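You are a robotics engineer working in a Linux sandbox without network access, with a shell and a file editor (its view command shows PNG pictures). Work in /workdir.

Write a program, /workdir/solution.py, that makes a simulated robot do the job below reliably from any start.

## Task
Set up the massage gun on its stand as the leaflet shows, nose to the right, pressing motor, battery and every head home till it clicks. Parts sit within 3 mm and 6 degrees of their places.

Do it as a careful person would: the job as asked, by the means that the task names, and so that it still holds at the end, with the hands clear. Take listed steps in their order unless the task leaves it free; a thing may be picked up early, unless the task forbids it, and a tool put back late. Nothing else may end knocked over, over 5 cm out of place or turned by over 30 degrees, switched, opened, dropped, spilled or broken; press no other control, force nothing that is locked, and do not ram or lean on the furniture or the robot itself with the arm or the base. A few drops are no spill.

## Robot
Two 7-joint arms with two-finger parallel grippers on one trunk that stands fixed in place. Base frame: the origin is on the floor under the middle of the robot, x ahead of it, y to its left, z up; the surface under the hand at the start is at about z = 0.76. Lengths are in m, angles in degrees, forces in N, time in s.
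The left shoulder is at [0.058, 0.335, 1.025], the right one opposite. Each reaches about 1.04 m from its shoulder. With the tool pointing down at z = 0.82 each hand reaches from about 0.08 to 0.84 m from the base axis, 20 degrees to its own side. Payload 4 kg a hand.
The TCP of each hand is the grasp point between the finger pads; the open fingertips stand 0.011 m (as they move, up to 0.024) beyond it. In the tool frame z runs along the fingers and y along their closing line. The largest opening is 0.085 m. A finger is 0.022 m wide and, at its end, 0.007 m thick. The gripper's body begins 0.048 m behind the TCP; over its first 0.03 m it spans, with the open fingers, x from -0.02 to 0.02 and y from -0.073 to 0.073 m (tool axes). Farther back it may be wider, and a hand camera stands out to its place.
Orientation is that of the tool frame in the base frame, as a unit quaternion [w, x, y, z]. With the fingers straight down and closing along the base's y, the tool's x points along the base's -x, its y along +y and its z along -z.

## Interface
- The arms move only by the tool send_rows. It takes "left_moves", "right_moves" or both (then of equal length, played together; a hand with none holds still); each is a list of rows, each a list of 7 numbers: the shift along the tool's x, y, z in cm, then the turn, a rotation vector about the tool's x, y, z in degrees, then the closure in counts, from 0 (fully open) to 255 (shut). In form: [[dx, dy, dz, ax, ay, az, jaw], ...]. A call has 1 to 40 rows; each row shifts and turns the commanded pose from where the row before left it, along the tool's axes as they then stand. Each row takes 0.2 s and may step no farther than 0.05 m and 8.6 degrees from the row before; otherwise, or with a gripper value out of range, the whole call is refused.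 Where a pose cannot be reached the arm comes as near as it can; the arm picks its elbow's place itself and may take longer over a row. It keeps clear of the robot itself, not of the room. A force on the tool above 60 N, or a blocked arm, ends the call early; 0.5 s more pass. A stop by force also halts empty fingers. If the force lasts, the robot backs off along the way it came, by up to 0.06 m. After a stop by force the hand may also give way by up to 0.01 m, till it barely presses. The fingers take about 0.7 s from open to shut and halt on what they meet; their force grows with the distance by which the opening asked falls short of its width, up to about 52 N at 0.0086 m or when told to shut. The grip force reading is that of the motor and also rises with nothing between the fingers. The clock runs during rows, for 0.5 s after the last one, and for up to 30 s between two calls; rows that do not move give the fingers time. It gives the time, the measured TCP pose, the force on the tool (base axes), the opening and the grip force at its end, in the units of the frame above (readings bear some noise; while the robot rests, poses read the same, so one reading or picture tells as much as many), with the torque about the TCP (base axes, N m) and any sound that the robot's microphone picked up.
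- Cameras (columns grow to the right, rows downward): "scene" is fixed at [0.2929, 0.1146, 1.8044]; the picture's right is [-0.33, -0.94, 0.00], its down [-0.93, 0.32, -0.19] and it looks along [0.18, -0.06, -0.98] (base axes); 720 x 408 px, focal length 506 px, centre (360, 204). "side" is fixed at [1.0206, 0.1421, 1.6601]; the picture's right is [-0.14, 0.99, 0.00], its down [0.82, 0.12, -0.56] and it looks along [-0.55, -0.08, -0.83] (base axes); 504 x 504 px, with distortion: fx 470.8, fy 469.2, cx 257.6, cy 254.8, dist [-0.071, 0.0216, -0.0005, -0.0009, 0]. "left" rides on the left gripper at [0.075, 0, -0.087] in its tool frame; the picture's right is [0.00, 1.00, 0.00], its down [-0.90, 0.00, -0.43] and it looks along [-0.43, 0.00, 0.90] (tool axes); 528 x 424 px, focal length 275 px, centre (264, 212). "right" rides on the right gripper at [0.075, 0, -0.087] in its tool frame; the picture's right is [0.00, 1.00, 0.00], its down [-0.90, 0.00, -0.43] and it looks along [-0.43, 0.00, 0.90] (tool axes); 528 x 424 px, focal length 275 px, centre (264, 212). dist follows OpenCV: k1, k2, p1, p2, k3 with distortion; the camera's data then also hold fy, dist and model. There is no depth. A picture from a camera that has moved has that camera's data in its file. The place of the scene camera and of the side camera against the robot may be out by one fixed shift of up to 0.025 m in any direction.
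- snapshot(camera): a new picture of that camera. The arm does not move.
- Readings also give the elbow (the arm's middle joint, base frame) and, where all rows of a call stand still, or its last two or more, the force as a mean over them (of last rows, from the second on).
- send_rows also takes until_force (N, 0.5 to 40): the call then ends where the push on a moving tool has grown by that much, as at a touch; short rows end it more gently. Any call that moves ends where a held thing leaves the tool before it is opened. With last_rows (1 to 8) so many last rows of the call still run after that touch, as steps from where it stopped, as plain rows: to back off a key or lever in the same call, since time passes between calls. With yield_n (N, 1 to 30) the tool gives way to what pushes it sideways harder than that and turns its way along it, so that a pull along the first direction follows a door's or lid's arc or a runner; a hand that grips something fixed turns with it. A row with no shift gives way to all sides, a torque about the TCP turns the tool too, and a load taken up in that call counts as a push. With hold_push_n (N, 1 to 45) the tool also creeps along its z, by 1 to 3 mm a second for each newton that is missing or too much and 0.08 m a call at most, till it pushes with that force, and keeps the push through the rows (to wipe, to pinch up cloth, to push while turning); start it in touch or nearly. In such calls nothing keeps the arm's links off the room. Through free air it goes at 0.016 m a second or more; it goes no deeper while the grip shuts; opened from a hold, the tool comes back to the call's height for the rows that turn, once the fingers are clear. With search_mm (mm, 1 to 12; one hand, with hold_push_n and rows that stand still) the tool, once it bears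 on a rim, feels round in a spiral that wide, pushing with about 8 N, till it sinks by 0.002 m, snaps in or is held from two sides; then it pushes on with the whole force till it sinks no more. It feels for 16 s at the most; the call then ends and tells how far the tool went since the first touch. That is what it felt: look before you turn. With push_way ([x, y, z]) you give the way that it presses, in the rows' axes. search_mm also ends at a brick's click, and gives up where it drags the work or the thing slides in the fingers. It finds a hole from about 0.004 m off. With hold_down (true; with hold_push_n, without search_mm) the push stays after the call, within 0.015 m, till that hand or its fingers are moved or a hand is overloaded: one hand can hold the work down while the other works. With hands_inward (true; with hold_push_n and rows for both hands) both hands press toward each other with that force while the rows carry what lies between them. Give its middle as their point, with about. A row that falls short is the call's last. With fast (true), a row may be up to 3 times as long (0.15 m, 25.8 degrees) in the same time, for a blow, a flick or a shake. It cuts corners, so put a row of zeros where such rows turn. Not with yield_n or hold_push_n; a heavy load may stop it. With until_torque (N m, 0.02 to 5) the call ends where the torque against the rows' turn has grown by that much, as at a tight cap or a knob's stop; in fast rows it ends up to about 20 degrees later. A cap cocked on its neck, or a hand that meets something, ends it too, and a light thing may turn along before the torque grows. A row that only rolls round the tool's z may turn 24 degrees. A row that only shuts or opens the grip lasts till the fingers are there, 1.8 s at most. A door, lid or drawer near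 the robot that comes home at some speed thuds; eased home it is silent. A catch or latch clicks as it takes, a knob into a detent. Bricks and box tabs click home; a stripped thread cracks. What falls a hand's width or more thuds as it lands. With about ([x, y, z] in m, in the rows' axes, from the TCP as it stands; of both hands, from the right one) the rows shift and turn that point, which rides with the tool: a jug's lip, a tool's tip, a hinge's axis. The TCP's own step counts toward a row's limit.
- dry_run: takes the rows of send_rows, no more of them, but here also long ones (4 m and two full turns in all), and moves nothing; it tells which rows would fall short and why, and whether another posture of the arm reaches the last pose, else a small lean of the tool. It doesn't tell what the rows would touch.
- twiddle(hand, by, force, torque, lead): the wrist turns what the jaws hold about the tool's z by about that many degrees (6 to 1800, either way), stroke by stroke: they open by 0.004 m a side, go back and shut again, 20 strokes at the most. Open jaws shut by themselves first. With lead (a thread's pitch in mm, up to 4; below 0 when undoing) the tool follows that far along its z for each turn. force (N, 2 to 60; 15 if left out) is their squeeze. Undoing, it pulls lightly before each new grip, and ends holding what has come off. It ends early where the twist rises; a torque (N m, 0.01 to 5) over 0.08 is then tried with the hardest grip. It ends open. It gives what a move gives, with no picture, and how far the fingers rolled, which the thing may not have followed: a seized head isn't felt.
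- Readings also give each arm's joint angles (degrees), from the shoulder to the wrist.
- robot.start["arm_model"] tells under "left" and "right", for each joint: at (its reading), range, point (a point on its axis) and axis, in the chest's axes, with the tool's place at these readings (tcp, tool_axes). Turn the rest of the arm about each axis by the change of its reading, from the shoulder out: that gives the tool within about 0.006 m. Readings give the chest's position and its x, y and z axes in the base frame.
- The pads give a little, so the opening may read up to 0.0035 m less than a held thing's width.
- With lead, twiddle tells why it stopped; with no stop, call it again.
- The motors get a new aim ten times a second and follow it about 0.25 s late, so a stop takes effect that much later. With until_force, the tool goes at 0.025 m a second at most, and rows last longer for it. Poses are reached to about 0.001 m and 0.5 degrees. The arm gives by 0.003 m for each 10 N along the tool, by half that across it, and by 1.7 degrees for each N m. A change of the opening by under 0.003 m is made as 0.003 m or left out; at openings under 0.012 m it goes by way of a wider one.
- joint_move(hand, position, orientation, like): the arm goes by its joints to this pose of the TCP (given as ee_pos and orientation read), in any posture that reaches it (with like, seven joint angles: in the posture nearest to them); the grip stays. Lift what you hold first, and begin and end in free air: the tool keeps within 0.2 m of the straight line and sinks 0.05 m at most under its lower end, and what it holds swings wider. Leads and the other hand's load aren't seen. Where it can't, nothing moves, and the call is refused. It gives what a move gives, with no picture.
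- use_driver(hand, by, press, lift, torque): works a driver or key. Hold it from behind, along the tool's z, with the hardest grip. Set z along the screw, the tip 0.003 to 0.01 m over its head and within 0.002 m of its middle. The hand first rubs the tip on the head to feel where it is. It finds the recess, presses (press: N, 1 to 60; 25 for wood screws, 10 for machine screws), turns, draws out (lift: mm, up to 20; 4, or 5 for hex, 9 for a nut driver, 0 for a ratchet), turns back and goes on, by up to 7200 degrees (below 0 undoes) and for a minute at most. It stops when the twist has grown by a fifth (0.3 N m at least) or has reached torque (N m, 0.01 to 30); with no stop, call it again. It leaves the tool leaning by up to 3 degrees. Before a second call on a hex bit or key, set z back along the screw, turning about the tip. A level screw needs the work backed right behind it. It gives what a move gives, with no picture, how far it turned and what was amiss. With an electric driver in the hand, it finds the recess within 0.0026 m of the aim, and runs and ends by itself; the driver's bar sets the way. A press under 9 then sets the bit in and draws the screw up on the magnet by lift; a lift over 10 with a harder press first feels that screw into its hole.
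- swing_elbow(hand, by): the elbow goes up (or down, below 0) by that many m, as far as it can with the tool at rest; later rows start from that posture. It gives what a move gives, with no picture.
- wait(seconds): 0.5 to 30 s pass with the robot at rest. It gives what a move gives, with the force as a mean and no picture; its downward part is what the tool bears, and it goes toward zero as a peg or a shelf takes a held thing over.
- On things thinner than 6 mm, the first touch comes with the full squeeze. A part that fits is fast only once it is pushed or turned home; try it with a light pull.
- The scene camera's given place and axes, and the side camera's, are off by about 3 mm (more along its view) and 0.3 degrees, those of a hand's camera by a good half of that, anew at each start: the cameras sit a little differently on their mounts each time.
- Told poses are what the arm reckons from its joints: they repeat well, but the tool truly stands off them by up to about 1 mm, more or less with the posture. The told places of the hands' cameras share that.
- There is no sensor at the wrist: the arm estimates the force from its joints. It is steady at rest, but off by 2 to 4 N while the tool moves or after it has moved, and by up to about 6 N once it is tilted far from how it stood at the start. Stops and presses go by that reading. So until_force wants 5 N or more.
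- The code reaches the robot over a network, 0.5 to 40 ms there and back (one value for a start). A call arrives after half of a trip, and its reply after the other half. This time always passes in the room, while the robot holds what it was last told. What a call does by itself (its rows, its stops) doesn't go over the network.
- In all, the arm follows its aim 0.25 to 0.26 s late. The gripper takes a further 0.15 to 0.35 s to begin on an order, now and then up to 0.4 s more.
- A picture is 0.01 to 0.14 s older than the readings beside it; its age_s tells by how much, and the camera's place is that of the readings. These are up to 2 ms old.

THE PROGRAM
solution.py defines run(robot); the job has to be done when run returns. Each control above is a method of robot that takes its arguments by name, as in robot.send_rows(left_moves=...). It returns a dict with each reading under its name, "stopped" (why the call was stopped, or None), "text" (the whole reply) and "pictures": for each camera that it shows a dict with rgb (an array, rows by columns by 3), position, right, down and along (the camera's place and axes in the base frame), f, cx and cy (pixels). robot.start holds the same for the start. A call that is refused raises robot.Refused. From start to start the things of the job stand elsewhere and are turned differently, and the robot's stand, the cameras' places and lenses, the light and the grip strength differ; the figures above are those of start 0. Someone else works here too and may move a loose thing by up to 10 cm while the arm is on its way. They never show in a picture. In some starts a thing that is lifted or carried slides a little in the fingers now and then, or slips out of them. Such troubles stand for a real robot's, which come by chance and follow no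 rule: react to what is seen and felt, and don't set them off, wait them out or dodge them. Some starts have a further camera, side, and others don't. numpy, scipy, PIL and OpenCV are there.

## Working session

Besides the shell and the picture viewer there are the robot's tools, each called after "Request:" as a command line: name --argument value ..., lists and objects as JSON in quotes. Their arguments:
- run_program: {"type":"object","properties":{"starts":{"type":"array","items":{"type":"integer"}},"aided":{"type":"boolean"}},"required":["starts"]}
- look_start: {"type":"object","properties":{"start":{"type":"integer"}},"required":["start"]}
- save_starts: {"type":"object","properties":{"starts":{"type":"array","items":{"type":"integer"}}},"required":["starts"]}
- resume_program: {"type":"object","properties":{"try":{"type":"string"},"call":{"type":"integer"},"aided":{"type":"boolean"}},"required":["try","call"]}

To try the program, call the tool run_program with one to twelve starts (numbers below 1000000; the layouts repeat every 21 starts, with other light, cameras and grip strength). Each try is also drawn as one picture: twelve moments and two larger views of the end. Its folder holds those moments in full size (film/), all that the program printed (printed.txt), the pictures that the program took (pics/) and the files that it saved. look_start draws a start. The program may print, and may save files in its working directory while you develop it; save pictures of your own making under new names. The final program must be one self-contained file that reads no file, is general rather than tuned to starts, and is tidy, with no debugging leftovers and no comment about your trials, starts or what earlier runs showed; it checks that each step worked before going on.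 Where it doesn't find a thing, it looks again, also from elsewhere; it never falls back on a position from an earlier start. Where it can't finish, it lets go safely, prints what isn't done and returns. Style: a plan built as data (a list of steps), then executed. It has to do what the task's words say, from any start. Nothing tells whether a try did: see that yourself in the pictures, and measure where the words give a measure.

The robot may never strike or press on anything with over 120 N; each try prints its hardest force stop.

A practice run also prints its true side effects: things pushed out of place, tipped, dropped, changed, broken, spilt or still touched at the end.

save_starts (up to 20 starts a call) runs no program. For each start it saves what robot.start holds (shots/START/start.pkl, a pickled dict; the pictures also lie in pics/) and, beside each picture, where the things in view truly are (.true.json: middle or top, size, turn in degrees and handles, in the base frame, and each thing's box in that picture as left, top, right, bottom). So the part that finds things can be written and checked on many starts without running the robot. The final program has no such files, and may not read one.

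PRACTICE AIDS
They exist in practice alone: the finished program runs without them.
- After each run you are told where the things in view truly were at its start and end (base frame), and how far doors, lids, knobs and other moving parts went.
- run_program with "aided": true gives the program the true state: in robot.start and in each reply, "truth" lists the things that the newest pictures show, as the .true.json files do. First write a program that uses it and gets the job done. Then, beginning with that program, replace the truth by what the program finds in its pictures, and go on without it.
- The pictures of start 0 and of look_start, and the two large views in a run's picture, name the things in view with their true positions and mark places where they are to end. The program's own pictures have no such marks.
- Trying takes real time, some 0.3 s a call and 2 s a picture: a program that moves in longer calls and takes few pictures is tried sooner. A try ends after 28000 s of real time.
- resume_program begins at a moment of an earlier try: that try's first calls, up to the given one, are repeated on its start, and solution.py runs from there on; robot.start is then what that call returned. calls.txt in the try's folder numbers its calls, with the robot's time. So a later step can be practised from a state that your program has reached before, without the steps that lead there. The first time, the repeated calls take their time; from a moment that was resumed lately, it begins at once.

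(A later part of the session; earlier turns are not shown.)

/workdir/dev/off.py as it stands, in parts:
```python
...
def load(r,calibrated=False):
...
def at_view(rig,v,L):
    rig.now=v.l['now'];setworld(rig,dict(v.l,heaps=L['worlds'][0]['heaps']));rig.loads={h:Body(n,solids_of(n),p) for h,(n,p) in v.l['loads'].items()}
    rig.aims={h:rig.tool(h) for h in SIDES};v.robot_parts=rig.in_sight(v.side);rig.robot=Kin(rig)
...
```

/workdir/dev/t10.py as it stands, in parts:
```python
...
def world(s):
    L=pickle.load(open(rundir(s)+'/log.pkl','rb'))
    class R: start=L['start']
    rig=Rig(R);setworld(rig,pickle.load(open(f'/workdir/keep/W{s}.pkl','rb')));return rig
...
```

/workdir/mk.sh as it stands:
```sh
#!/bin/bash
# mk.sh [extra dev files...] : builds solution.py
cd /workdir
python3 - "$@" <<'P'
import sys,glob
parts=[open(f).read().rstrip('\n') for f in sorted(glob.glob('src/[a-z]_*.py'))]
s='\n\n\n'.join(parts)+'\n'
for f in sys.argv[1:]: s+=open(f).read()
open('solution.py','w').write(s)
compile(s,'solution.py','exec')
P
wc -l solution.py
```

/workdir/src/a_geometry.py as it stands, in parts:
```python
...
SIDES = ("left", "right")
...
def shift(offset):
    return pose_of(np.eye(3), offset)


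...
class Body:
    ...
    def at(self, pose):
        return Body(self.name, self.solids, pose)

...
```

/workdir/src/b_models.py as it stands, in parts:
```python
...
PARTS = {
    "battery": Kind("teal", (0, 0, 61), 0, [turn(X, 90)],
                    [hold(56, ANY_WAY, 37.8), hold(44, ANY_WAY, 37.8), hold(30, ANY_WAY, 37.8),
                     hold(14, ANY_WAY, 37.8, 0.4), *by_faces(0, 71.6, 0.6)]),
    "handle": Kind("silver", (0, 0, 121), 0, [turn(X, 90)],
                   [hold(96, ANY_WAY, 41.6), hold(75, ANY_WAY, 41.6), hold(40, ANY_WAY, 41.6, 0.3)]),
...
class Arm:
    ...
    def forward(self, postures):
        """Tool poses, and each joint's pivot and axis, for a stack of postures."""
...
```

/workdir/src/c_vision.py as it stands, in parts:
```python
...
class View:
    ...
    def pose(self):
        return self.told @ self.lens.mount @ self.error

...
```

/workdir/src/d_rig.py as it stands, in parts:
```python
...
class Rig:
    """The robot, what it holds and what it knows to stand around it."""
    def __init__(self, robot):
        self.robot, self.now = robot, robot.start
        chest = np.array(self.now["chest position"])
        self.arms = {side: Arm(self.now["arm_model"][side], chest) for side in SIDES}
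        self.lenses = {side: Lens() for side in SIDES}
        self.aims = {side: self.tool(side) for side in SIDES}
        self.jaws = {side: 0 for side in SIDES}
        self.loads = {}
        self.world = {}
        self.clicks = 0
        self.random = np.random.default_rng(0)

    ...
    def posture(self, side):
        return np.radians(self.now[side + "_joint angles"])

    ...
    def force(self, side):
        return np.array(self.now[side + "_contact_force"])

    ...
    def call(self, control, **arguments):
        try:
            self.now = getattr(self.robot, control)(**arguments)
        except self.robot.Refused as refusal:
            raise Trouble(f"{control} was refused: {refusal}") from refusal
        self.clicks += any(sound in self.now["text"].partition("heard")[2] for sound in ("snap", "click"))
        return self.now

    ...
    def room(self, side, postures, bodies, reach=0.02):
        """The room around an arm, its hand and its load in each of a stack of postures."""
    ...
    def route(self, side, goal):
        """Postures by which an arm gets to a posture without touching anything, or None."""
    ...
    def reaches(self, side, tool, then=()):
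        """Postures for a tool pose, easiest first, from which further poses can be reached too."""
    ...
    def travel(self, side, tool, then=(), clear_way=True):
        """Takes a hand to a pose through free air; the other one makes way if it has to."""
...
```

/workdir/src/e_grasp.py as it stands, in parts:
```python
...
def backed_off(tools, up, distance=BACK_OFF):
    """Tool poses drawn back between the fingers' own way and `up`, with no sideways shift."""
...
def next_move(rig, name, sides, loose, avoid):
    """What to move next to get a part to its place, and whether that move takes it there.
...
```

View /workdir/v/a.png

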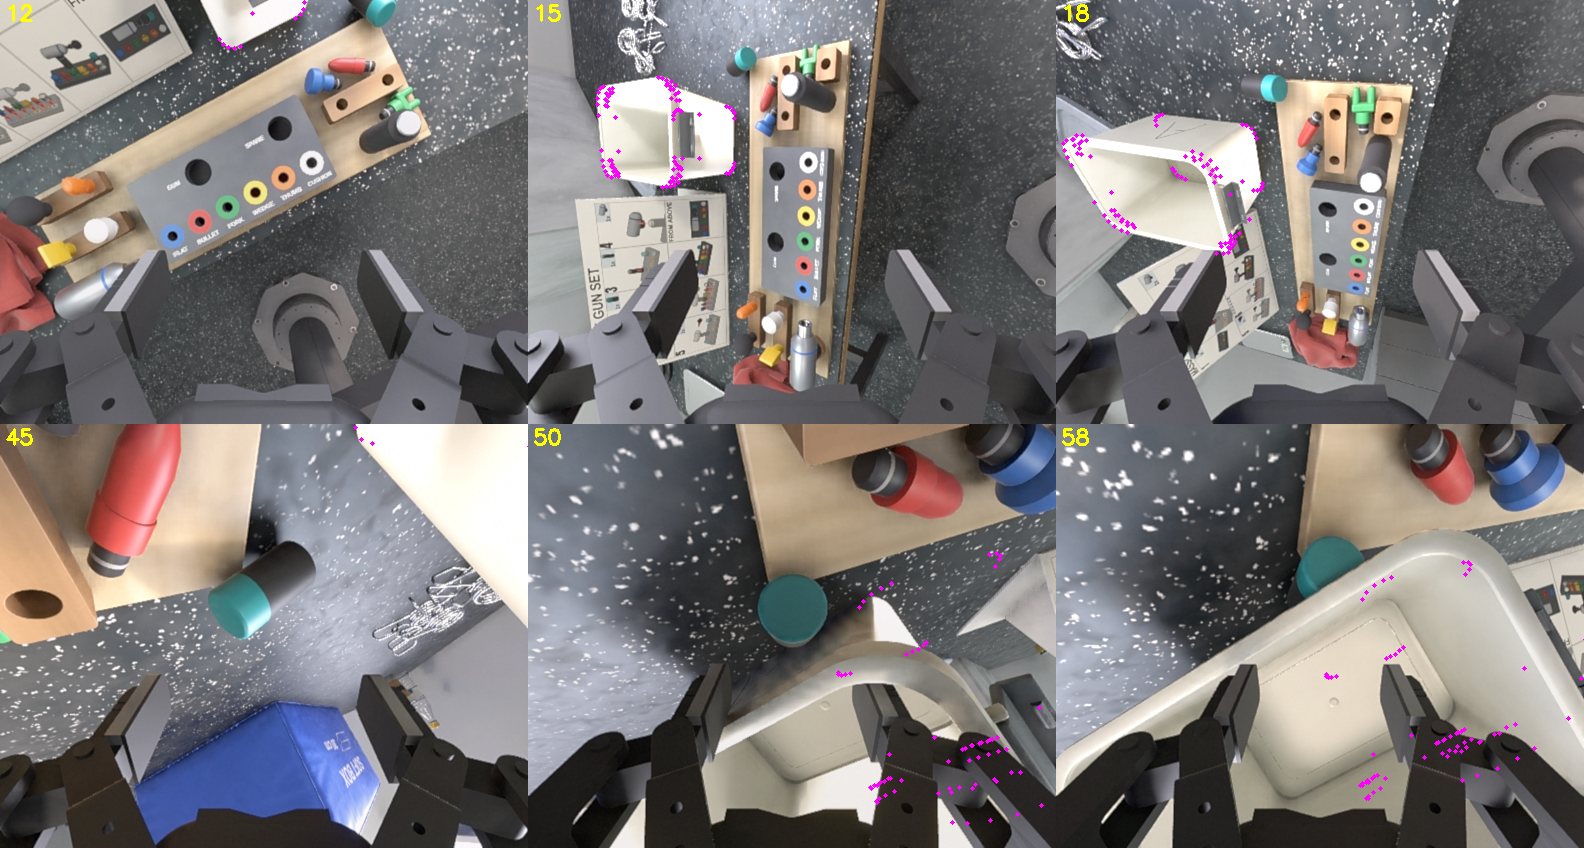

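```bash
cd /workdir; cat > dev/t42.py <<'EOF'
exec(open('/workdir/dev/off.py').read())
rig,V,L=load('026_start6',True)
v=[v for v in V if v.l['call']==45][0];v2=[v for v in V if v.l['call']==50][0]
at_view(rig,v,L);rig.world['battery']=rig.world['battery'].at(v2.l['world']['battery']);rig.world['bullet']=rig.world['bullet'].at(v2.l['world']['bullet'])
print('from',v.l['now']['right_joint angles'],v.l['now']['right_ee_pos'],'\nto',v2.l['now']['right_joint angles'],v2.l['now']['right_ee_pos'])
m,d=next_move(rig,'battery',SIDES,[n for n in PARTS],[])
print(m.cost,m.opening)
rig.now=dict(rig.now,right_width=m.opening)
tool=rig.world['battery'].pose@m.grip
start=rig.posture('right')
rig.travel('right',backed_off(tool,Z,m.run_up),[tool,shift(m.lift)@tool])
print(rig.robot.moves,np.round(rig.now['right_joint angles'],1))
at_view(rig,v,L);rig.now=dict(rig.now,right_width=m.opening)
for p in itertools.islice(rig.reaches('right',backed_off(tool,Z,m.run_up),[tool,shift(m.lift)@tool]),3):
    st=rig.route('right',p)
    if st is None: print('none');continue
    for s in st: print(np.degrees(s).round(1),rig.arms['right'].forward(s[None])[0][0][:3,3]*1000)
    for a,b in zip(st,st[1:]):
        P=np.linspace(a,b,13);print((rig.room('right',P,[rig.world['box']],0.1)*1000).round(),(rig.arms['right'].forward(P)[0][:,:3,3]*1000).round().tolist())
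    break
EOF
OMP_NUM_THREADS=1 python3 dev/t42.py
```

```text
from [13.3, 51.4, -0.1, 74.1, -125.4, -46.6, -135.8] [0.766, -0.3492, 0.8747] 
to [-15.2, 47.7, 0.7, 85.1, -61.9, 26.9, -120.7] [0.7675, -0.4002, 0.8578]
0.7226491485170425 0.057800000000000004
[('right', np.float64(3.0)), ('right', np.float64(75.0))] [ -15.5   47.7    0.1   85.1  -61.4   26.4 -121.2]
[  13.3   51.4   -0.1   74.1 -125.4  -46.6 -135.8] [ 766.05 -349.6   875.12]
[  12.9   48.2   -1.1   74.7 -126.5  -48.7 -133.5] [ 758.55 -349.6   905.12]
[ -15.5   47.7    0.1   85.1  -61.4   26.4 -121.2] [ 767.61 -400.1   857.46]
[24. 24. 24. 24. 26. 28. 31. 31. 31. 31. 31. 33. 36.] [[766.0, -350.0, 875.0], [765.0, -350.0, 878.0], [765.0, -350.0, 880.0], [764.0, -350.0, 883.0], [764.0, -350.0, 885.0], [763.0, -350.0, 888.0], [762.0, -350.0, 890.0], [762.0, -350.0, 893.0], [761.0, -350.0, 895.0], [761.0, -350.0, 898.0], [760.0, -350.0, 900.0], [759.0, -350.0, 903.0], [759.0, -350.0, 905.0]]
[36. 25. 19. 22. 24. 22. 21. 22. 26. 35. 47. 60. 80.] [[759.0, -350.0, 905.0], [786.0, -366.0, 912.0], [809.0, -378.0, 919.0], [828.0, -388.0, 924.0], [843.0, -394.0, 927.0], [853.0, -399.0, 927.0], [857.0, -401.0, 924.0], [856.0, -401.0, 918.0], [850.0, -401.0, 910.0], [838.0, -400.0, 899.0], [820.0, -400.0, 886.0], [797.0, -399.0, 872.0], [768.0, -400.0, 857.0]]
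```

```bash
cd /workdir; cat > dev/x4.py <<'EOF'

import pickle
np.set_printoptions(precision=1,suppress=True,linewidth=200)
def run(robot):
    now=robot.start
    L=pickle.load(open('/workdir/runs/026_start6/log.pkl','rb')) if 0 else None
    class R: start=dict(now,arm_model=ARM,**{'chest position':now['chest position']})
    rig=Rig(R);rig.robot=robot;arm=rig.arms['right']
    a=rig.posture('right');b=np.radians([-15.5,47.7,0.1,85.1,-61.4,26.4,-121.2]);print(np.degrees(a))
    for p in np.linspace(a,b,PIECES+1)[1:]:
        T=arm.forward(p[None])[0][0];x,y,z,w=Rotation.from_matrix(T[:3,:3]).as_quat().tolist()
        t=rig.now['time_s']
        try: rig.call('joint_move',hand='right',position=T[:3,3].tolist(),orientation=[w,x,y,z],like=np.degrees(p).tolist())
        except Trouble as e: print(e)
        print(f"{rig.now['time_s']-t:.1f}",np.degrees(rig.posture('right')-p),rig.force('right'),rig.now['stopped'])
EOF
python3 - <<'EOF'
import pickle
L=pickle.load(open('/workdir/runs/026_start6/log.pkl','rb'))
open('/workdir/dev/x4a.py','w').write('\nARM='+repr(L['start']['arm_model'])+'\nPIECES=4\n')
EOF
grep -c array dev/x4a.py; ./mk.sh dev/x4a.py dev/x4.py
```

```text
0
2322 solution.py
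```

Request:
resume_program --try "026_start6" --call 47

```text
start 6: the program ran to its end; ended at 119 s after 4 calls; force stops 0; side effects: none; picture: runs/027_start6/film.png
truly, at the start (base frame, m): gun stand middle [0.658, -0.06, 0.79], turned -89.0 degrees; gun handle middle [0.616, -0.296, 0.836], turned -90.0 degrees; gun motor middle [0.598, 0.197, 0.819], turned -89.0 degrees; spare battery middle [0.81, -0.379, 0.79], turned -20.0 degrees; flat head middle [0.732, -0.263, 0.789], turned -35.0 degrees; bullet head middle [0.738, -0.312, 0.786], turned 136.0 degrees; fork head middle [0.647, -0.356, 0.785], turned 7.0 degrees; wedge head middle [0.675, 0.23, 0.814], turned 1.0 degrees; thumb head middle [0.752, 0.152, 0.814], turned 1.0 degrees; cushion head middle [0.677, 0.15, 0.812], turned 1.0 degrees; ball head middle [0.75, 0.232, 0.818], turned 1.0 degrees
truly, at the end (base frame, m): gun stand middle [0.658, -0.06, 0.79], turned -89.0 degrees; gun handle middle [0.616, -0.296, 0.836], turned -90.0 degrees; gun motor middle [0.598, 0.197, 0.819], turned -89.0 degrees; spare battery middle [0.81, -0.379, 0.79], turned -20.0 degrees; flat head middle [0.732, -0.263, 0.789], turned -35.0 degrees; bullet head middle [0.738, -0.312, 0.786], turned 136.0 degrees; fork head middle [0.647, -0.356, 0.785], turned 7.0 degrees; wedge head middle [0.675, 0.23, 0.814], turned 1.0 degrees; thumb head middle [0.752, 0.152, 0.814], turned 1.0 degrees; cushion head middle [0.677, 0.15, 0.812], turned 1.0 degrees; ball head middle [0.75, 0.232, 0.818], turned 1.0 degrees; grey latch tongue middle [0.823, -0.224, 0.904], turned to 0.0 degrees (shut 0.0, open 20.0); A-marked box front latch middle [0.833, -0.224, 0.911], turned to 165.0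 degrees (shut 0.0, open 165.0); A-marked box middle [0.973, -0.224, 0.848], turned 0.0 degrees; drying board middle [0.683, -0.06, 0.779], turned -89.0 degrees; collar grip middle [1.181, -0.434, 0.775], turned to -0.0 degrees (shut 0.0, open 40.0)
truly, parts that move: grey latch tongue turns from 0 (shut) to 20 (open) degrees: 0 at the start, 0 to 0 on the way, 0 at the end; A-marked box front latch turns from 0 (shut) to 165 (open) degrees: 165 at the start, 165 to 165 on the way, 165 at the end; kitchen scale tare button slides from 0 (shut) to 2 (open) mm: -0 at the start, -0 to -0 on the way, -0 at the end; collar grip turns from 0 (shut) to 40 (open) degrees: -0 at the start, -0 to -0 on the way, -0 at the end; collar grip turns from 0 (shut) to 40 (open) degrees: -0 at the start, -0 to -0 on the way, -0 at the end; collar grip turns from 0 (shut) to 40 (open) degrees: -0 at the start, -0 to -0 on the way, -0 at the end
[  12.9   48.2   -1.1   74.9 -126.4  -48.4 -133.6]
1.8 [ 0.   0.1 -0.1 -0.4 -0.7 -0.4  0.8] [ 1.1  0.  -3.8] None
1.7 [ 0.4  0.   0.8 -0.  -1.1  0.4  0.8] [ 2.2 -1.  -1.6] None
1.6 [ 0.1 -0.   0.3  0.2 -1.9  0.3  1.7] [0.7 0.  0.7] None
1.6 [-0.3  0.1 -0.3  0.  -0.1 -0.1  0.4] [0.7 0.8 0.3] None
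```

```bash
cd /workdir; grep -E "(enter|press|measure) handle" runs/026_start{6,20}/notes.txt | cut -c1-520; echo; grep -E "(enter|press|measure) ball" runs/026_start{3,11}/notes.txt | cut -c1-900; echo; grep -E "follow_stand|askew|wells|stop|room to turn" runs/026_start11/notes.txt | cut -c1-200 | head -20;  grep -B3 -A8 MISS runs/026_start7/notes.txt | cut -c1-200
```

```text
runs/026_start6/notes.txt:[185 362s] measure handle n2 q0.23 host0.79 chg 3.7mm 3.8deg off[1.2 0.6 61.2] 3.8deg err[2.6 3.2 12.8] t4/0
runs/026_start6/notes.txt:[190 367s] measure handle n2 q0.20 host0.79 chg 0.5mm 0.8deg off[1.0 -0.1 35.0] 0.4deg err[1.0 2.1 12.7] t0/3
runs/026_start6/notes.txt:[192 371s] enter handle F3:14.1/[-0.0 -0.4]/0.2 True
runs/026_start6/notes.txt:[199 377s] press handle F2:14.1/[0.1 -0.3]/0.1 | F5:14.0/[0.5 -0.2]/0.1 | F8:13.9/[1.8 0.1]/0.4 | F11:13.9/[1.6 0.1]/0.6 | F14:13.8/[1.7 0.0]/0.9 | F17:13.8/[1.5 -0.2]/1.2 | F3:13.8/[1.6 0.2]/1.0 False
runs/026_start6/notes.txt:[208 386s] measure handle n2 q0.37 host0.79 chg 3.1mm 1.7deg off[3.5 -2.3 57.8] 1.9deg err[0.6 2.2 10.4] t2/0
runs/026_start6/notes.txt:[213 390s] measure handle n2 q0.33 host0.81 chg 1.8mm 1.1deg off[0.3 0.2 36.7] 1.2deg err[-0.3 1.2 11.2] t1/2
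runs/026_start6/notes.txt:[215 394s] enter handle F2:12.2/[0.3 0.6]/0.1 True
runs/026_start6/notes.txt:[221 399s] press handle F3:12.2/[0.4 0.6]/0.1 | F6:12.2/[0.1 0.6]/0.1 | F10:12.1/[0.6 0.9]/0.2 | F13:12.0/[1.0 0.9]/0.4 | F16:12.0/[1.0 0.8]/0.5 | F1:12.1/[0.8 0.6]/0.5 False
runs/026_start6/notes.txt:[251 448s] measure handle n2 q0.45 host0.84 chg 0.8mm 0.6deg off[-2.1 -0.4 59.3] 0.7deg err[0.3 0.1 -0.1] t1/1
runs/026_start6/notes.txt:[256 453s] measure handle n2 q0.43 host0.82 chg 0.7mm 0.2deg off[-0.1 -0.4 34.8] 0.4deg err[-0.0 -0.7 -0.6] t1/1
runs/026_start6/notes.txt:[258 458s] enter handle F3:0.8/[0.1 -0.6]/0.2 True
runs/026_start6/notes.txt:[259 460s] press handle F4:0.8/[0.1 -0.7]/0.2 True
runs/026_start20/notes.txt:[131 245s] measure handle n2 q0.44 host0.72 chg 2.6mm 0.9deg off[-0.6 0.9 62.4] 0.9deg err[0.4 0.4 2.2] t1/0
runs/026_start20/notes.txt:[136 250s] measure handle n2 q0.36 host0.70 chg 0.8mm 0.3deg off[0.4 0.6 35.4] 0.4deg err[-0.3 0.2 3.1] t0/1
runs/026_start20/notes.txt:[138 255s] enter handle F1:3.1/[-0.3 -0.3]/0.2 True
runs/026_start20/notes.txt:[143 259s] press handle F4:3.1/[-0.4 -0.4]/0.2 | F8:3.1/[-0.5 -0.4]/0.2 | F12:3.1/[-0.5 -0.4]/0.3 | F15:3.1/[-0.5 -0.4]/0.3 | F2:3.1/[-0.3 -0.4]/0.2 False
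runs/026_start20/notes.txt:[172 302s] measure handle n2 q0.36 host0.73 chg 0.7mm 0.5deg off[-0.4 -0.1 60.6] 0.4deg err[0.0 0.5 0.3] t0/0
runs/026_start20/notes.txt:[177 307s] measure handle n2 q0.32 host0.71 chg 0.7mm 0.1deg off[0.2 0.1 35.5] 0.2deg err[-0.4 0.1 0.2] t0/0
runs/026_start20/notes.txt:[179 312s] enter handle F3:0.5/[-0.5 -0.4]/0.2 True
runs/026_start20/notes.txt:[180 314s] press handle F3:0.5/[-0.3 -0.4]/0.2 True

runs/026_start3/notes.txt:[222 396s] measure ball n3 q0.80 host0.42 chg 1.1mm 1.4deg off[-0.3 -0.8 59.6] 1.3deg err[-0.3 0.6 -0.5] t91/90
runs/026_start3/notes.txt:[227 403s] measure ball n2 q0.83 host0.32 chg 0.8mm 1.0deg off[-1.6 -1.5 26.4] 1.3deg err[-1.2 0.7 -0.2] t91/89
runs/026_start3/notes.txt:[269 474s] enter ball F4:16.3/[1.0 0.9]/0.3 B[0.5 0.9 0.2] | F4:16.5/[1.6 0.6]/0.3 B[0.7 1.8 0.3] | F3:17.7/[-1.4 -0.8]/0.3 B[1.1 2.9 0.4] | F3:16.2/[1.5 0.8]/0.5 B[1.2 3.3 0.4] | F3:18.2/[-0.5 -1.0]/0.7 B[1.7 4.7 0.7] | F2:17.8/[-0.6 1.4]/0.4 B[2.3 5.4 0.4] | F3:18.3/[0.6 -2.2]/0.8 B[2.5 6.4 0.7] | F3:18.1/[3.5 0.5]/0.3 B[2.9 7.3 0.6] | F4:18.0/[2.4 2.5]/0.2 B[3.2 7.6 0.6] | F4:18.1/[0.2 3.2]/0.3 B[3.5 7.9 0.7] | F4:18.5/[-2.5 2.5]/0.2 B[3.6 8.0 0.7] | F3:18.4/[-3.3 -0.6]/0.3 B[3.8 8.1 0.7] | F5:18.3/[-2.2 -2.3]/0.3 B[3.8 8.1 0.7] | F3:18.3/[0.0 -3.7]/0.4 B[3.8 8.3 0.7] | F4:18.4/[2.1 -3.1]/0.3 B[3.9 8.4 0.7] | F4:18.3/[3.5 -1.4]/0.5 B[3.9 8.4 0.7] False
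runs/026_start3/notes.txt:[285 499s] measure ball n3 q0.72 host0.43 chg 1.2mm 1.7deg off[-1.2 5.3 60.9] 1.6deg err[-0.5 0.1 0.2] t91/90
runs/026_start3/notes.txt:[290 506s] measure ball n2 q0.79 host0.33 chg 0.7mm 1.1deg off[-1.2 -1.2 26.1] 0.8deg err[-1.4 1.0 -0.4] t90/89
runs/026_start3/notes.txt:[302 526s] enter ball F4:11.1/[-0.2 1.8]/0.5 B[0.9 1.6 0.2] True
runs/026_start3/notes.txt:[313 536s] press ball F8:11.3/[0.7 1.3]/0.4 B[1.4 0.6 0.2] | F10:11.2/[0.2 1.2]/0.7 B[1.6 0.5 0.2] | F11:5.8/[-0.0 0.7]/0.5 B[1.5 -0.7 0.2] | F14:5.6/[0.3 0.6]/0.4 B[1.8 -1.2 0.3] | F17:5.2/[0.4 0.8]/0.5 B[1.8 -1.0 0.3] | F18:4.9/[0.3 0.8]/0.7 B[1.7 -1.2 0.3] | F22:4.2/[0.4 1.2]/0.8 B[1.8 -0.5 0.2] | F26:4.1/[0.6 1.1]/0.8 B[1.8 -0.8 0.2] | F28:3.4/[0.3 0.9]/0.9 B[1.7 -1.1 0.3] | HEAVE F3:-1.0/[-0.5 -0.8]/0.6 B[0.6 -2.5 0.5] click | F2:-1.0/[-0.3 -0.8]/0.6 B[0.8 -2.5 0.5] True
runs/026_start11/notes.txt:[385 771s] measure ball n3 q0.67 host0.46 chg 3.2mm 8.6deg off[2.7 7.9 63.4] 8.6deg err[-1.3 0.7 0.3] t88/87
runs/026_start11/notes.txt:[398 791s] measure ball n3 q0.67 host0.38 chg 1.3mm 0.2deg off[0.5 -1.0 60.8] 0.2deg err[-1.2 0.4 -0.3] t90/90
runs/026_start11/notes.txt:[403 798s] measure ball n2 q0.69 host0.33 chg 0.7mm 2.4deg off[0.8 2.1 27.0] 2.0deg err[-0.1 -0.5 0.1] t90/90
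runs/026_start11/notes.txt:[416 822s] enter ball F3:12.8/[1.3 0.4]/0.1 B[0.2 1.6 -0.2] True
runs/026_start11/notes.txt:[427 831s] press ball F6:12.7/[1.3 0.2]/0.3 B[0.4 1.1 -0.2] | F9:12.3/[1.8 0.2]/0.4 B[1.0 0.8 -0.2] | F10:6.7/[1.9 -0.3]/0.4 B[0.7 -0.7 -0.1] | F14:6.7/[2.4 -0.1]/0.7 B[0.9 -0.8 -0.1] | F17:5.9/[2.8 -0.3]/0.6 B[1.0 -1.1 0.0] | F19:5.8/[2.5 -0.1]/0.9 B[1.0 -1.1 0.0] | F22:5.6/[3.1 -0.3]/0.5 B[1.2 -1.1 -0.3] | F25:5.4/[2.8 -0.3]/0.9 B[1.0 -1.1 -0.4] | F27:4.4/[2.2 -0.3]/1.0 B[1.0 -1.2 -0.3] | HEAVE F3:-0.3/[0.8 -1.4]/0.7 B[0.5 -2.4 -0.3] click | F5:-0.2/[1.0 -1.5]/0.8 B[0.5 -2.5 -0.3] True

[102 230s] follow_stand 45.3mm 68.2deg 153.1 err[-1.5 -1.2 0.2] t0/0 board err[-0.5 -0.5 -0.3] t0/0
[134 302s] follow_stand 11.4mm 8.6deg 97.9 err[-1.4 -2.0 0.2] t0/0 board err[-0.2 -2.5 -0.3] t0/0
[160 366s] follow_stand 19.8mm 14.9deg 16.6 err[-0.2 -1.3 -0.0] t0/0 board err[-1.8 1.1 -0.4] t0/0
[189 431s] follow_stand 7.6mm 6.7deg 11.2 err[-0.4 -1.4 0.1] t0/0 board err[-1.7 -5.4 -0.5] t0/0
[221 505s] follow_stand 15.1mm 10.4deg 11.1 err[-1.0 -1.6 0.1] t0/0 board err[-1.6 -5.5 -0.6] t0/0
[221 505s] !! it still stands askew
[40 96s] next_move battery direct r1.2 p45 z38 w38+20
[45 106s]    * send_rows   right hand out of reach, approached as far as the arm can: row 4 (row 4: joint 4 at its end (1 is at the shoulder); short by 0.003 m and 2.0 degrees)
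[46 108s]    * send_rows 9  right hand out of reach, approached as far as the arm can: row 7 (row 7: joint 4 at its end (1 is at the shoulder); short by 0.005 m and 1.0 degrees)
[46 110s] MISS battery off(tool) [10.2 -6.1 -26.2] F [-1.3 -0.8 0.4] w58.0 z [0.0 0.7 -0.7] err[0.9 -0.8 1.3] t89/90
[49 112s]    * send_rows 15  right hand out of reach, approached as far as the arm can: row 4 (row 4: joint 4 at its end (1 is at the shoulder); short by 0.006 m and 0.0 degrees)
[49 114s] !! the fingers missed the battery
[55 123s] locate battery q0.52 err[0.7 -0.6 0.9] t89/90
[55 123s] next_move battery direct r1.0 p30 z36 w38+20
[62 137s] grasp battery w37.6/38 err[-0.3 -0.6 1.0] t90/90
[78 168s] measure battery n2 q0.77 host0.72 chg 3.0mm 0.7deg off[1.3 0.4 57.2] 0.7deg err[0.9 -0.1 -0.2] t1/0
[83 172s] measure battery n2 q0.69 host0.71 chg 0.2mm 0.2deg off[0.6 0.8 35.2] 0.4deg err[0.3 -0.8 -0.2] t0/1
[85 177s] enter battery F4:8.7/[-0.4 -0.4]/0.5 True
```

```bash
cd /workdir; grep -h HEAVE runs/026_start*/notes.txt | sed -E 's/.*press ([a-z]+) .* \| ([^|]*\| HEAVE.*)/\1 \2/' | cut -c1-260; echo; grep -h "enter.*|" runs/026_start{9,20}/notes.txt | cut -c1-400; grep -h "measure ball" runs/026_start*/notes.txt | grep -E "off\[[-0-9. ]+ 2[0-9]\." | sed -E 's/.*(q0.[0-9]+) host.*err/\1 /' | tr '\n' ';'; grep -h verify runs/026_start*/notes.txt | cut -c1-260
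```

```text
motor F30:1.1/[1.5 0.1]/1.1 | HEAVE F3:-0.5/[1.9 -0.6]/1.9 click | F4:-0.5/[1.8 -0.8]/1.9 True
thumb F27:4.1/[0.0 -0.3]/0.5 | HEAVE F1:-0.1/[0.5 -0.5]/0.6 click | F2:0.0/[0.5 -0.1]/0.4 True
ball F27:4.4/[2.2 -0.3]/1.0 B[1.0 -1.2 -0.3] | HEAVE F3:-0.3/[0.8 -1.4]/0.7 B[0.5 -2.4 -0.3] click | F5:-0.2/[1.0 -1.5]/0.8 B[0.5 -2.5 -0.3] True
fork F29:4.4/[0.2 0.3]/0.4 | HEAVE F2:-0.1/[0.1 0.1]/0.4 click | F1:0.1/[0.3 -0.2]/0.1 True
wedge F28:3.8/[0.3 -0.3]/0.2 | HEAVE F3:-0.4/[-0.1 -0.1]/0.3 click | F4:-0.3/[0.3 -0.4]/0.1 True
thumb F30:3.3/[0.3 -3.0]/0.8 | HEAVE F3:-0.6/[1.9 -1.2]/1.1 click | F4:-0.5/[2.2 -1.3]/0.7 True
ball F29:3.8/[1.0 0.6]/1.0 B[1.3 -1.3 -0.2] | HEAVE F4:-1.4/[-0.5 -2.8]/1.7 B[0.3 -4.0 0.3] click | F4:-1.4/[-0.3 -2.9]/1.7 B[0.4 -4.0 0.3] True
cushion F28:3.8/[0.2 -0.1]/0.4 | HEAVE F3:-0.5/[0.3 0.0]/0.4 click | F3:-0.5/[0.3 0.0]/0.4 True
flat F28:4.7/[0.2 0.5]/0.5 | HEAVE F4:-0.2/[0.9 -0.4]/0.5 click | F5:-0.2/[0.8 -0.5]/0.2 True
motor F28:-1.2/[0.7 -0.1]/0.5 | HEAVE F3:-4.6/[-2.0 1.3]/2.6 click | F3:-4.6/[-2.0 1.3]/2.6 True
ball F27:4.3/[1.2 0.2]/0.9 B[1.3 -1.1 0.1] | HEAVE F3:-0.3/[1.7 -1.5]/0.4 B[1.0 -2.2 0.0] click | F6:-0.1/[1.2 -2.0]/0.3 B[0.7 -2.0 0.0] True
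wedge F28:4.2/[0.2 -0.4]/0.3 | HEAVE F4:-0.1/[0.2 -1.1]/0.5 click | F4:-0.1/[0.5 -1.1]/0.4 True
thumb F27:3.9/[-0.1 -0.4]/0.6 | HEAVE F6:-0.0/[0.6 -0.0]/0.6 click | F3:-0.0/[0.7 0.5]/0.4 True
bullet F28:3.8/[-0.0 -0.3]/0.2 | HEAVE F3:-0.6/[0.2 0.0]/0.2 click | F3:-0.6/[0.2 0.0]/0.3 True
motor F30:1.0/[1.6 -0.5]/1.2 | HEAVE F2:-0.0/[1.6 -0.8]/1.3 click | F3:-0.0/[1.4 -1.3]/1.3 True
ball F28:3.4/[0.3 0.9]/0.9 B[1.7 -1.1 0.3] | HEAVE F3:-1.0/[-0.5 -0.8]/0.6 B[0.6 -2.5 0.5] click | F2:-1.0/[-0.3 -0.8]/0.6 B[0.8 -2.5 0.5] True
wedge F29:3.5/[0.3 -1.0]/0.5 | HEAVE F4:-1.0/[1.1 -1.5]/0.4 click | F5:-1.0/[1.3 -1.4]/0.2 True
wedge F27:4.1/[-0.7 -0.5]/0.5 | HEAVE F2:-1.0/[0.8 -1.7]/0.6 click | F3:-0.8/[1.3 -1.7]/0.3 True
cushion F30:3.6/[-0.2 -1.3]/0.6 | HEAVE F4:-0.3/[0.5 -1.2]/0.5 click | F5:-0.3/[0.4 -1.1]/0.6 True
ball F28:3.6/[1.0 0.2]/0.5 B[1.6 -1.1 0.3] | HEAVE F3:-1.4/[1.1 -1.0]/0.7 B[0.7 -3.0 0.4] click | F2:-1.4/[1.4 -1.3]/0.8 B[0.6 -2.9 0.4] True
motor F27:0.7/[0.1 0.1]/0.3 | HEAVE F3:-1.4/[1.7 -1.5]/1.2 click | F4:-1.4/[1.1 -1.5]/1.2 True
thumb F30:4.6/[0.7 0.1]/0.3 | HEAVE F1:0.4/[1.3 -0.9]/0.6 click | F2:0.5/[1.6 -1.2]/0.2 True

[398 678s] enter thumb F2:15.7/[0.4 -0.3]/0.2 | F3:12.6/[0.7 0.5]/0.4 True
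[506 802s] enter cushion F4:15.1/[-0.3 -0.9]/0.2 | F5:18.0/[2.4 1.6]/0.3 | F4:11.3/[-1.1 -1.2]/0.4 True
q0.71 [0.6 0.8 2.0] t91/90;q0.69 [-0.1 -0.5 0.1] t90/90;q0.49 [0.3 0.2 1.5] t90/88;q0.53 [-0.6 0.1 0.1] t89/89;q0.83 [-1.2 0.7 -0.2] t91/89;q0.79 [-1.4 1.0 -0.4] t90/89;q0.61 [0.6 1.3 0.4] t90/89;q0.79 [0.0 0.3 0.4] t91/90;q0.64 [0.5 -0.2 -0.4] t89/89;[567 905s] verify battery:0.7mm 0.6deg handle:1.5mm 0.6deg motor:1.4mm 0.8deg ball:1.1mm 1.2deg fork:0.4mm 0.5deg wedge:0.5mm 1.4deg thumb:2.5mm 0.5deg cushion:1.7mm 0.3deg bullet:0.9mm 1.1deg flat:1.3mm 0.0deg
[746 1299s] verify battery:0.5mm 0.4deg handle:0.2mm 0.5deg motor:1.1mm 1.1deg ball:0.6mm 1.6deg fork:0.8mm 1.2deg wedge:1.4mm 0.4deg thumb:1.8mm 1.0deg cushion:1.1mm 0.5deg bullet:1.2mm 0.5deg flat:0.6mm 0.7deg
[634 1028s] verify battery:0.4mm 1.0deg handle:0.8mm 0.3deg motor:1.5mm 1.3deg ball:1.4mm 3.2deg fork:0.8mm 0.5deg wedge:1.1mm 3.2deg thumb:0.6mm 0.9deg cushion:1.0mm 0.1deg bullet:0.9mm 0.1deg flat:0.5mm 0.6deg
[636 996s] verify battery:0.4mm 0.4deg handle:0.5mm 0.1deg motor:0.5mm 0.6deg ball:0.8mm 2.0deg fork:0.5mm 0.8deg wedge:0.9mm 0.5deg thumb:0.6mm 0.8deg cushion:0.6mm 0.4deg bullet:0.1mm 0.2deg flat:1.0mm 0.7deg
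[628 1045s] verify battery:0.4mm 0.4deg handle:1.3mm 0.5deg motor:0.5mm 1.3deg ball:0.6mm 0.2deg fork:0.6mm 0.8deg wedge:1.4mm 3.6deg thumb:0.4mm 1.2deg cushion:0.3mm 0.3deg bullet:0.6mm 0.6deg flat:1.0mm 1.0deg
[753 1321s] verify handle:0.5mm 0.3deg motor:0.7mm 1.3deg ball:0.6mm 0.2deg fork:0.4mm 0.4deg wedge:0.4mm 1.4deg thumb:1.5mm 0.3deg cushion:1.2mm 0.8deg flat:0.5mm 0.7deg
[539 870s] verify battery:0.4mm 0.7deg handle:0.5mm 0.2deg motor:1.0mm 1.6deg ball:1.3mm 0.3deg fork:1.0mm 0.5deg wedge:1.3mm 0.5deg thumb:0.8mm 0.7deg cushion:0.9mm 0.1deg bullet:1.0mm 0.5deg flat:1.0mm 1.3deg
[570 933s] verify battery:0.3mm 0.6deg handle:0.6mm 0.2deg motor:0.7mm 1.1deg ball:0.5mm 1.0deg fork:0.5mm 0.7deg wedge:1.1mm 2.2deg thumb:1.5mm 0.1deg cushion:0.8mm 1.0deg bullet:1.1mm 0.7deg flat:0.9mm 0.6deg
```

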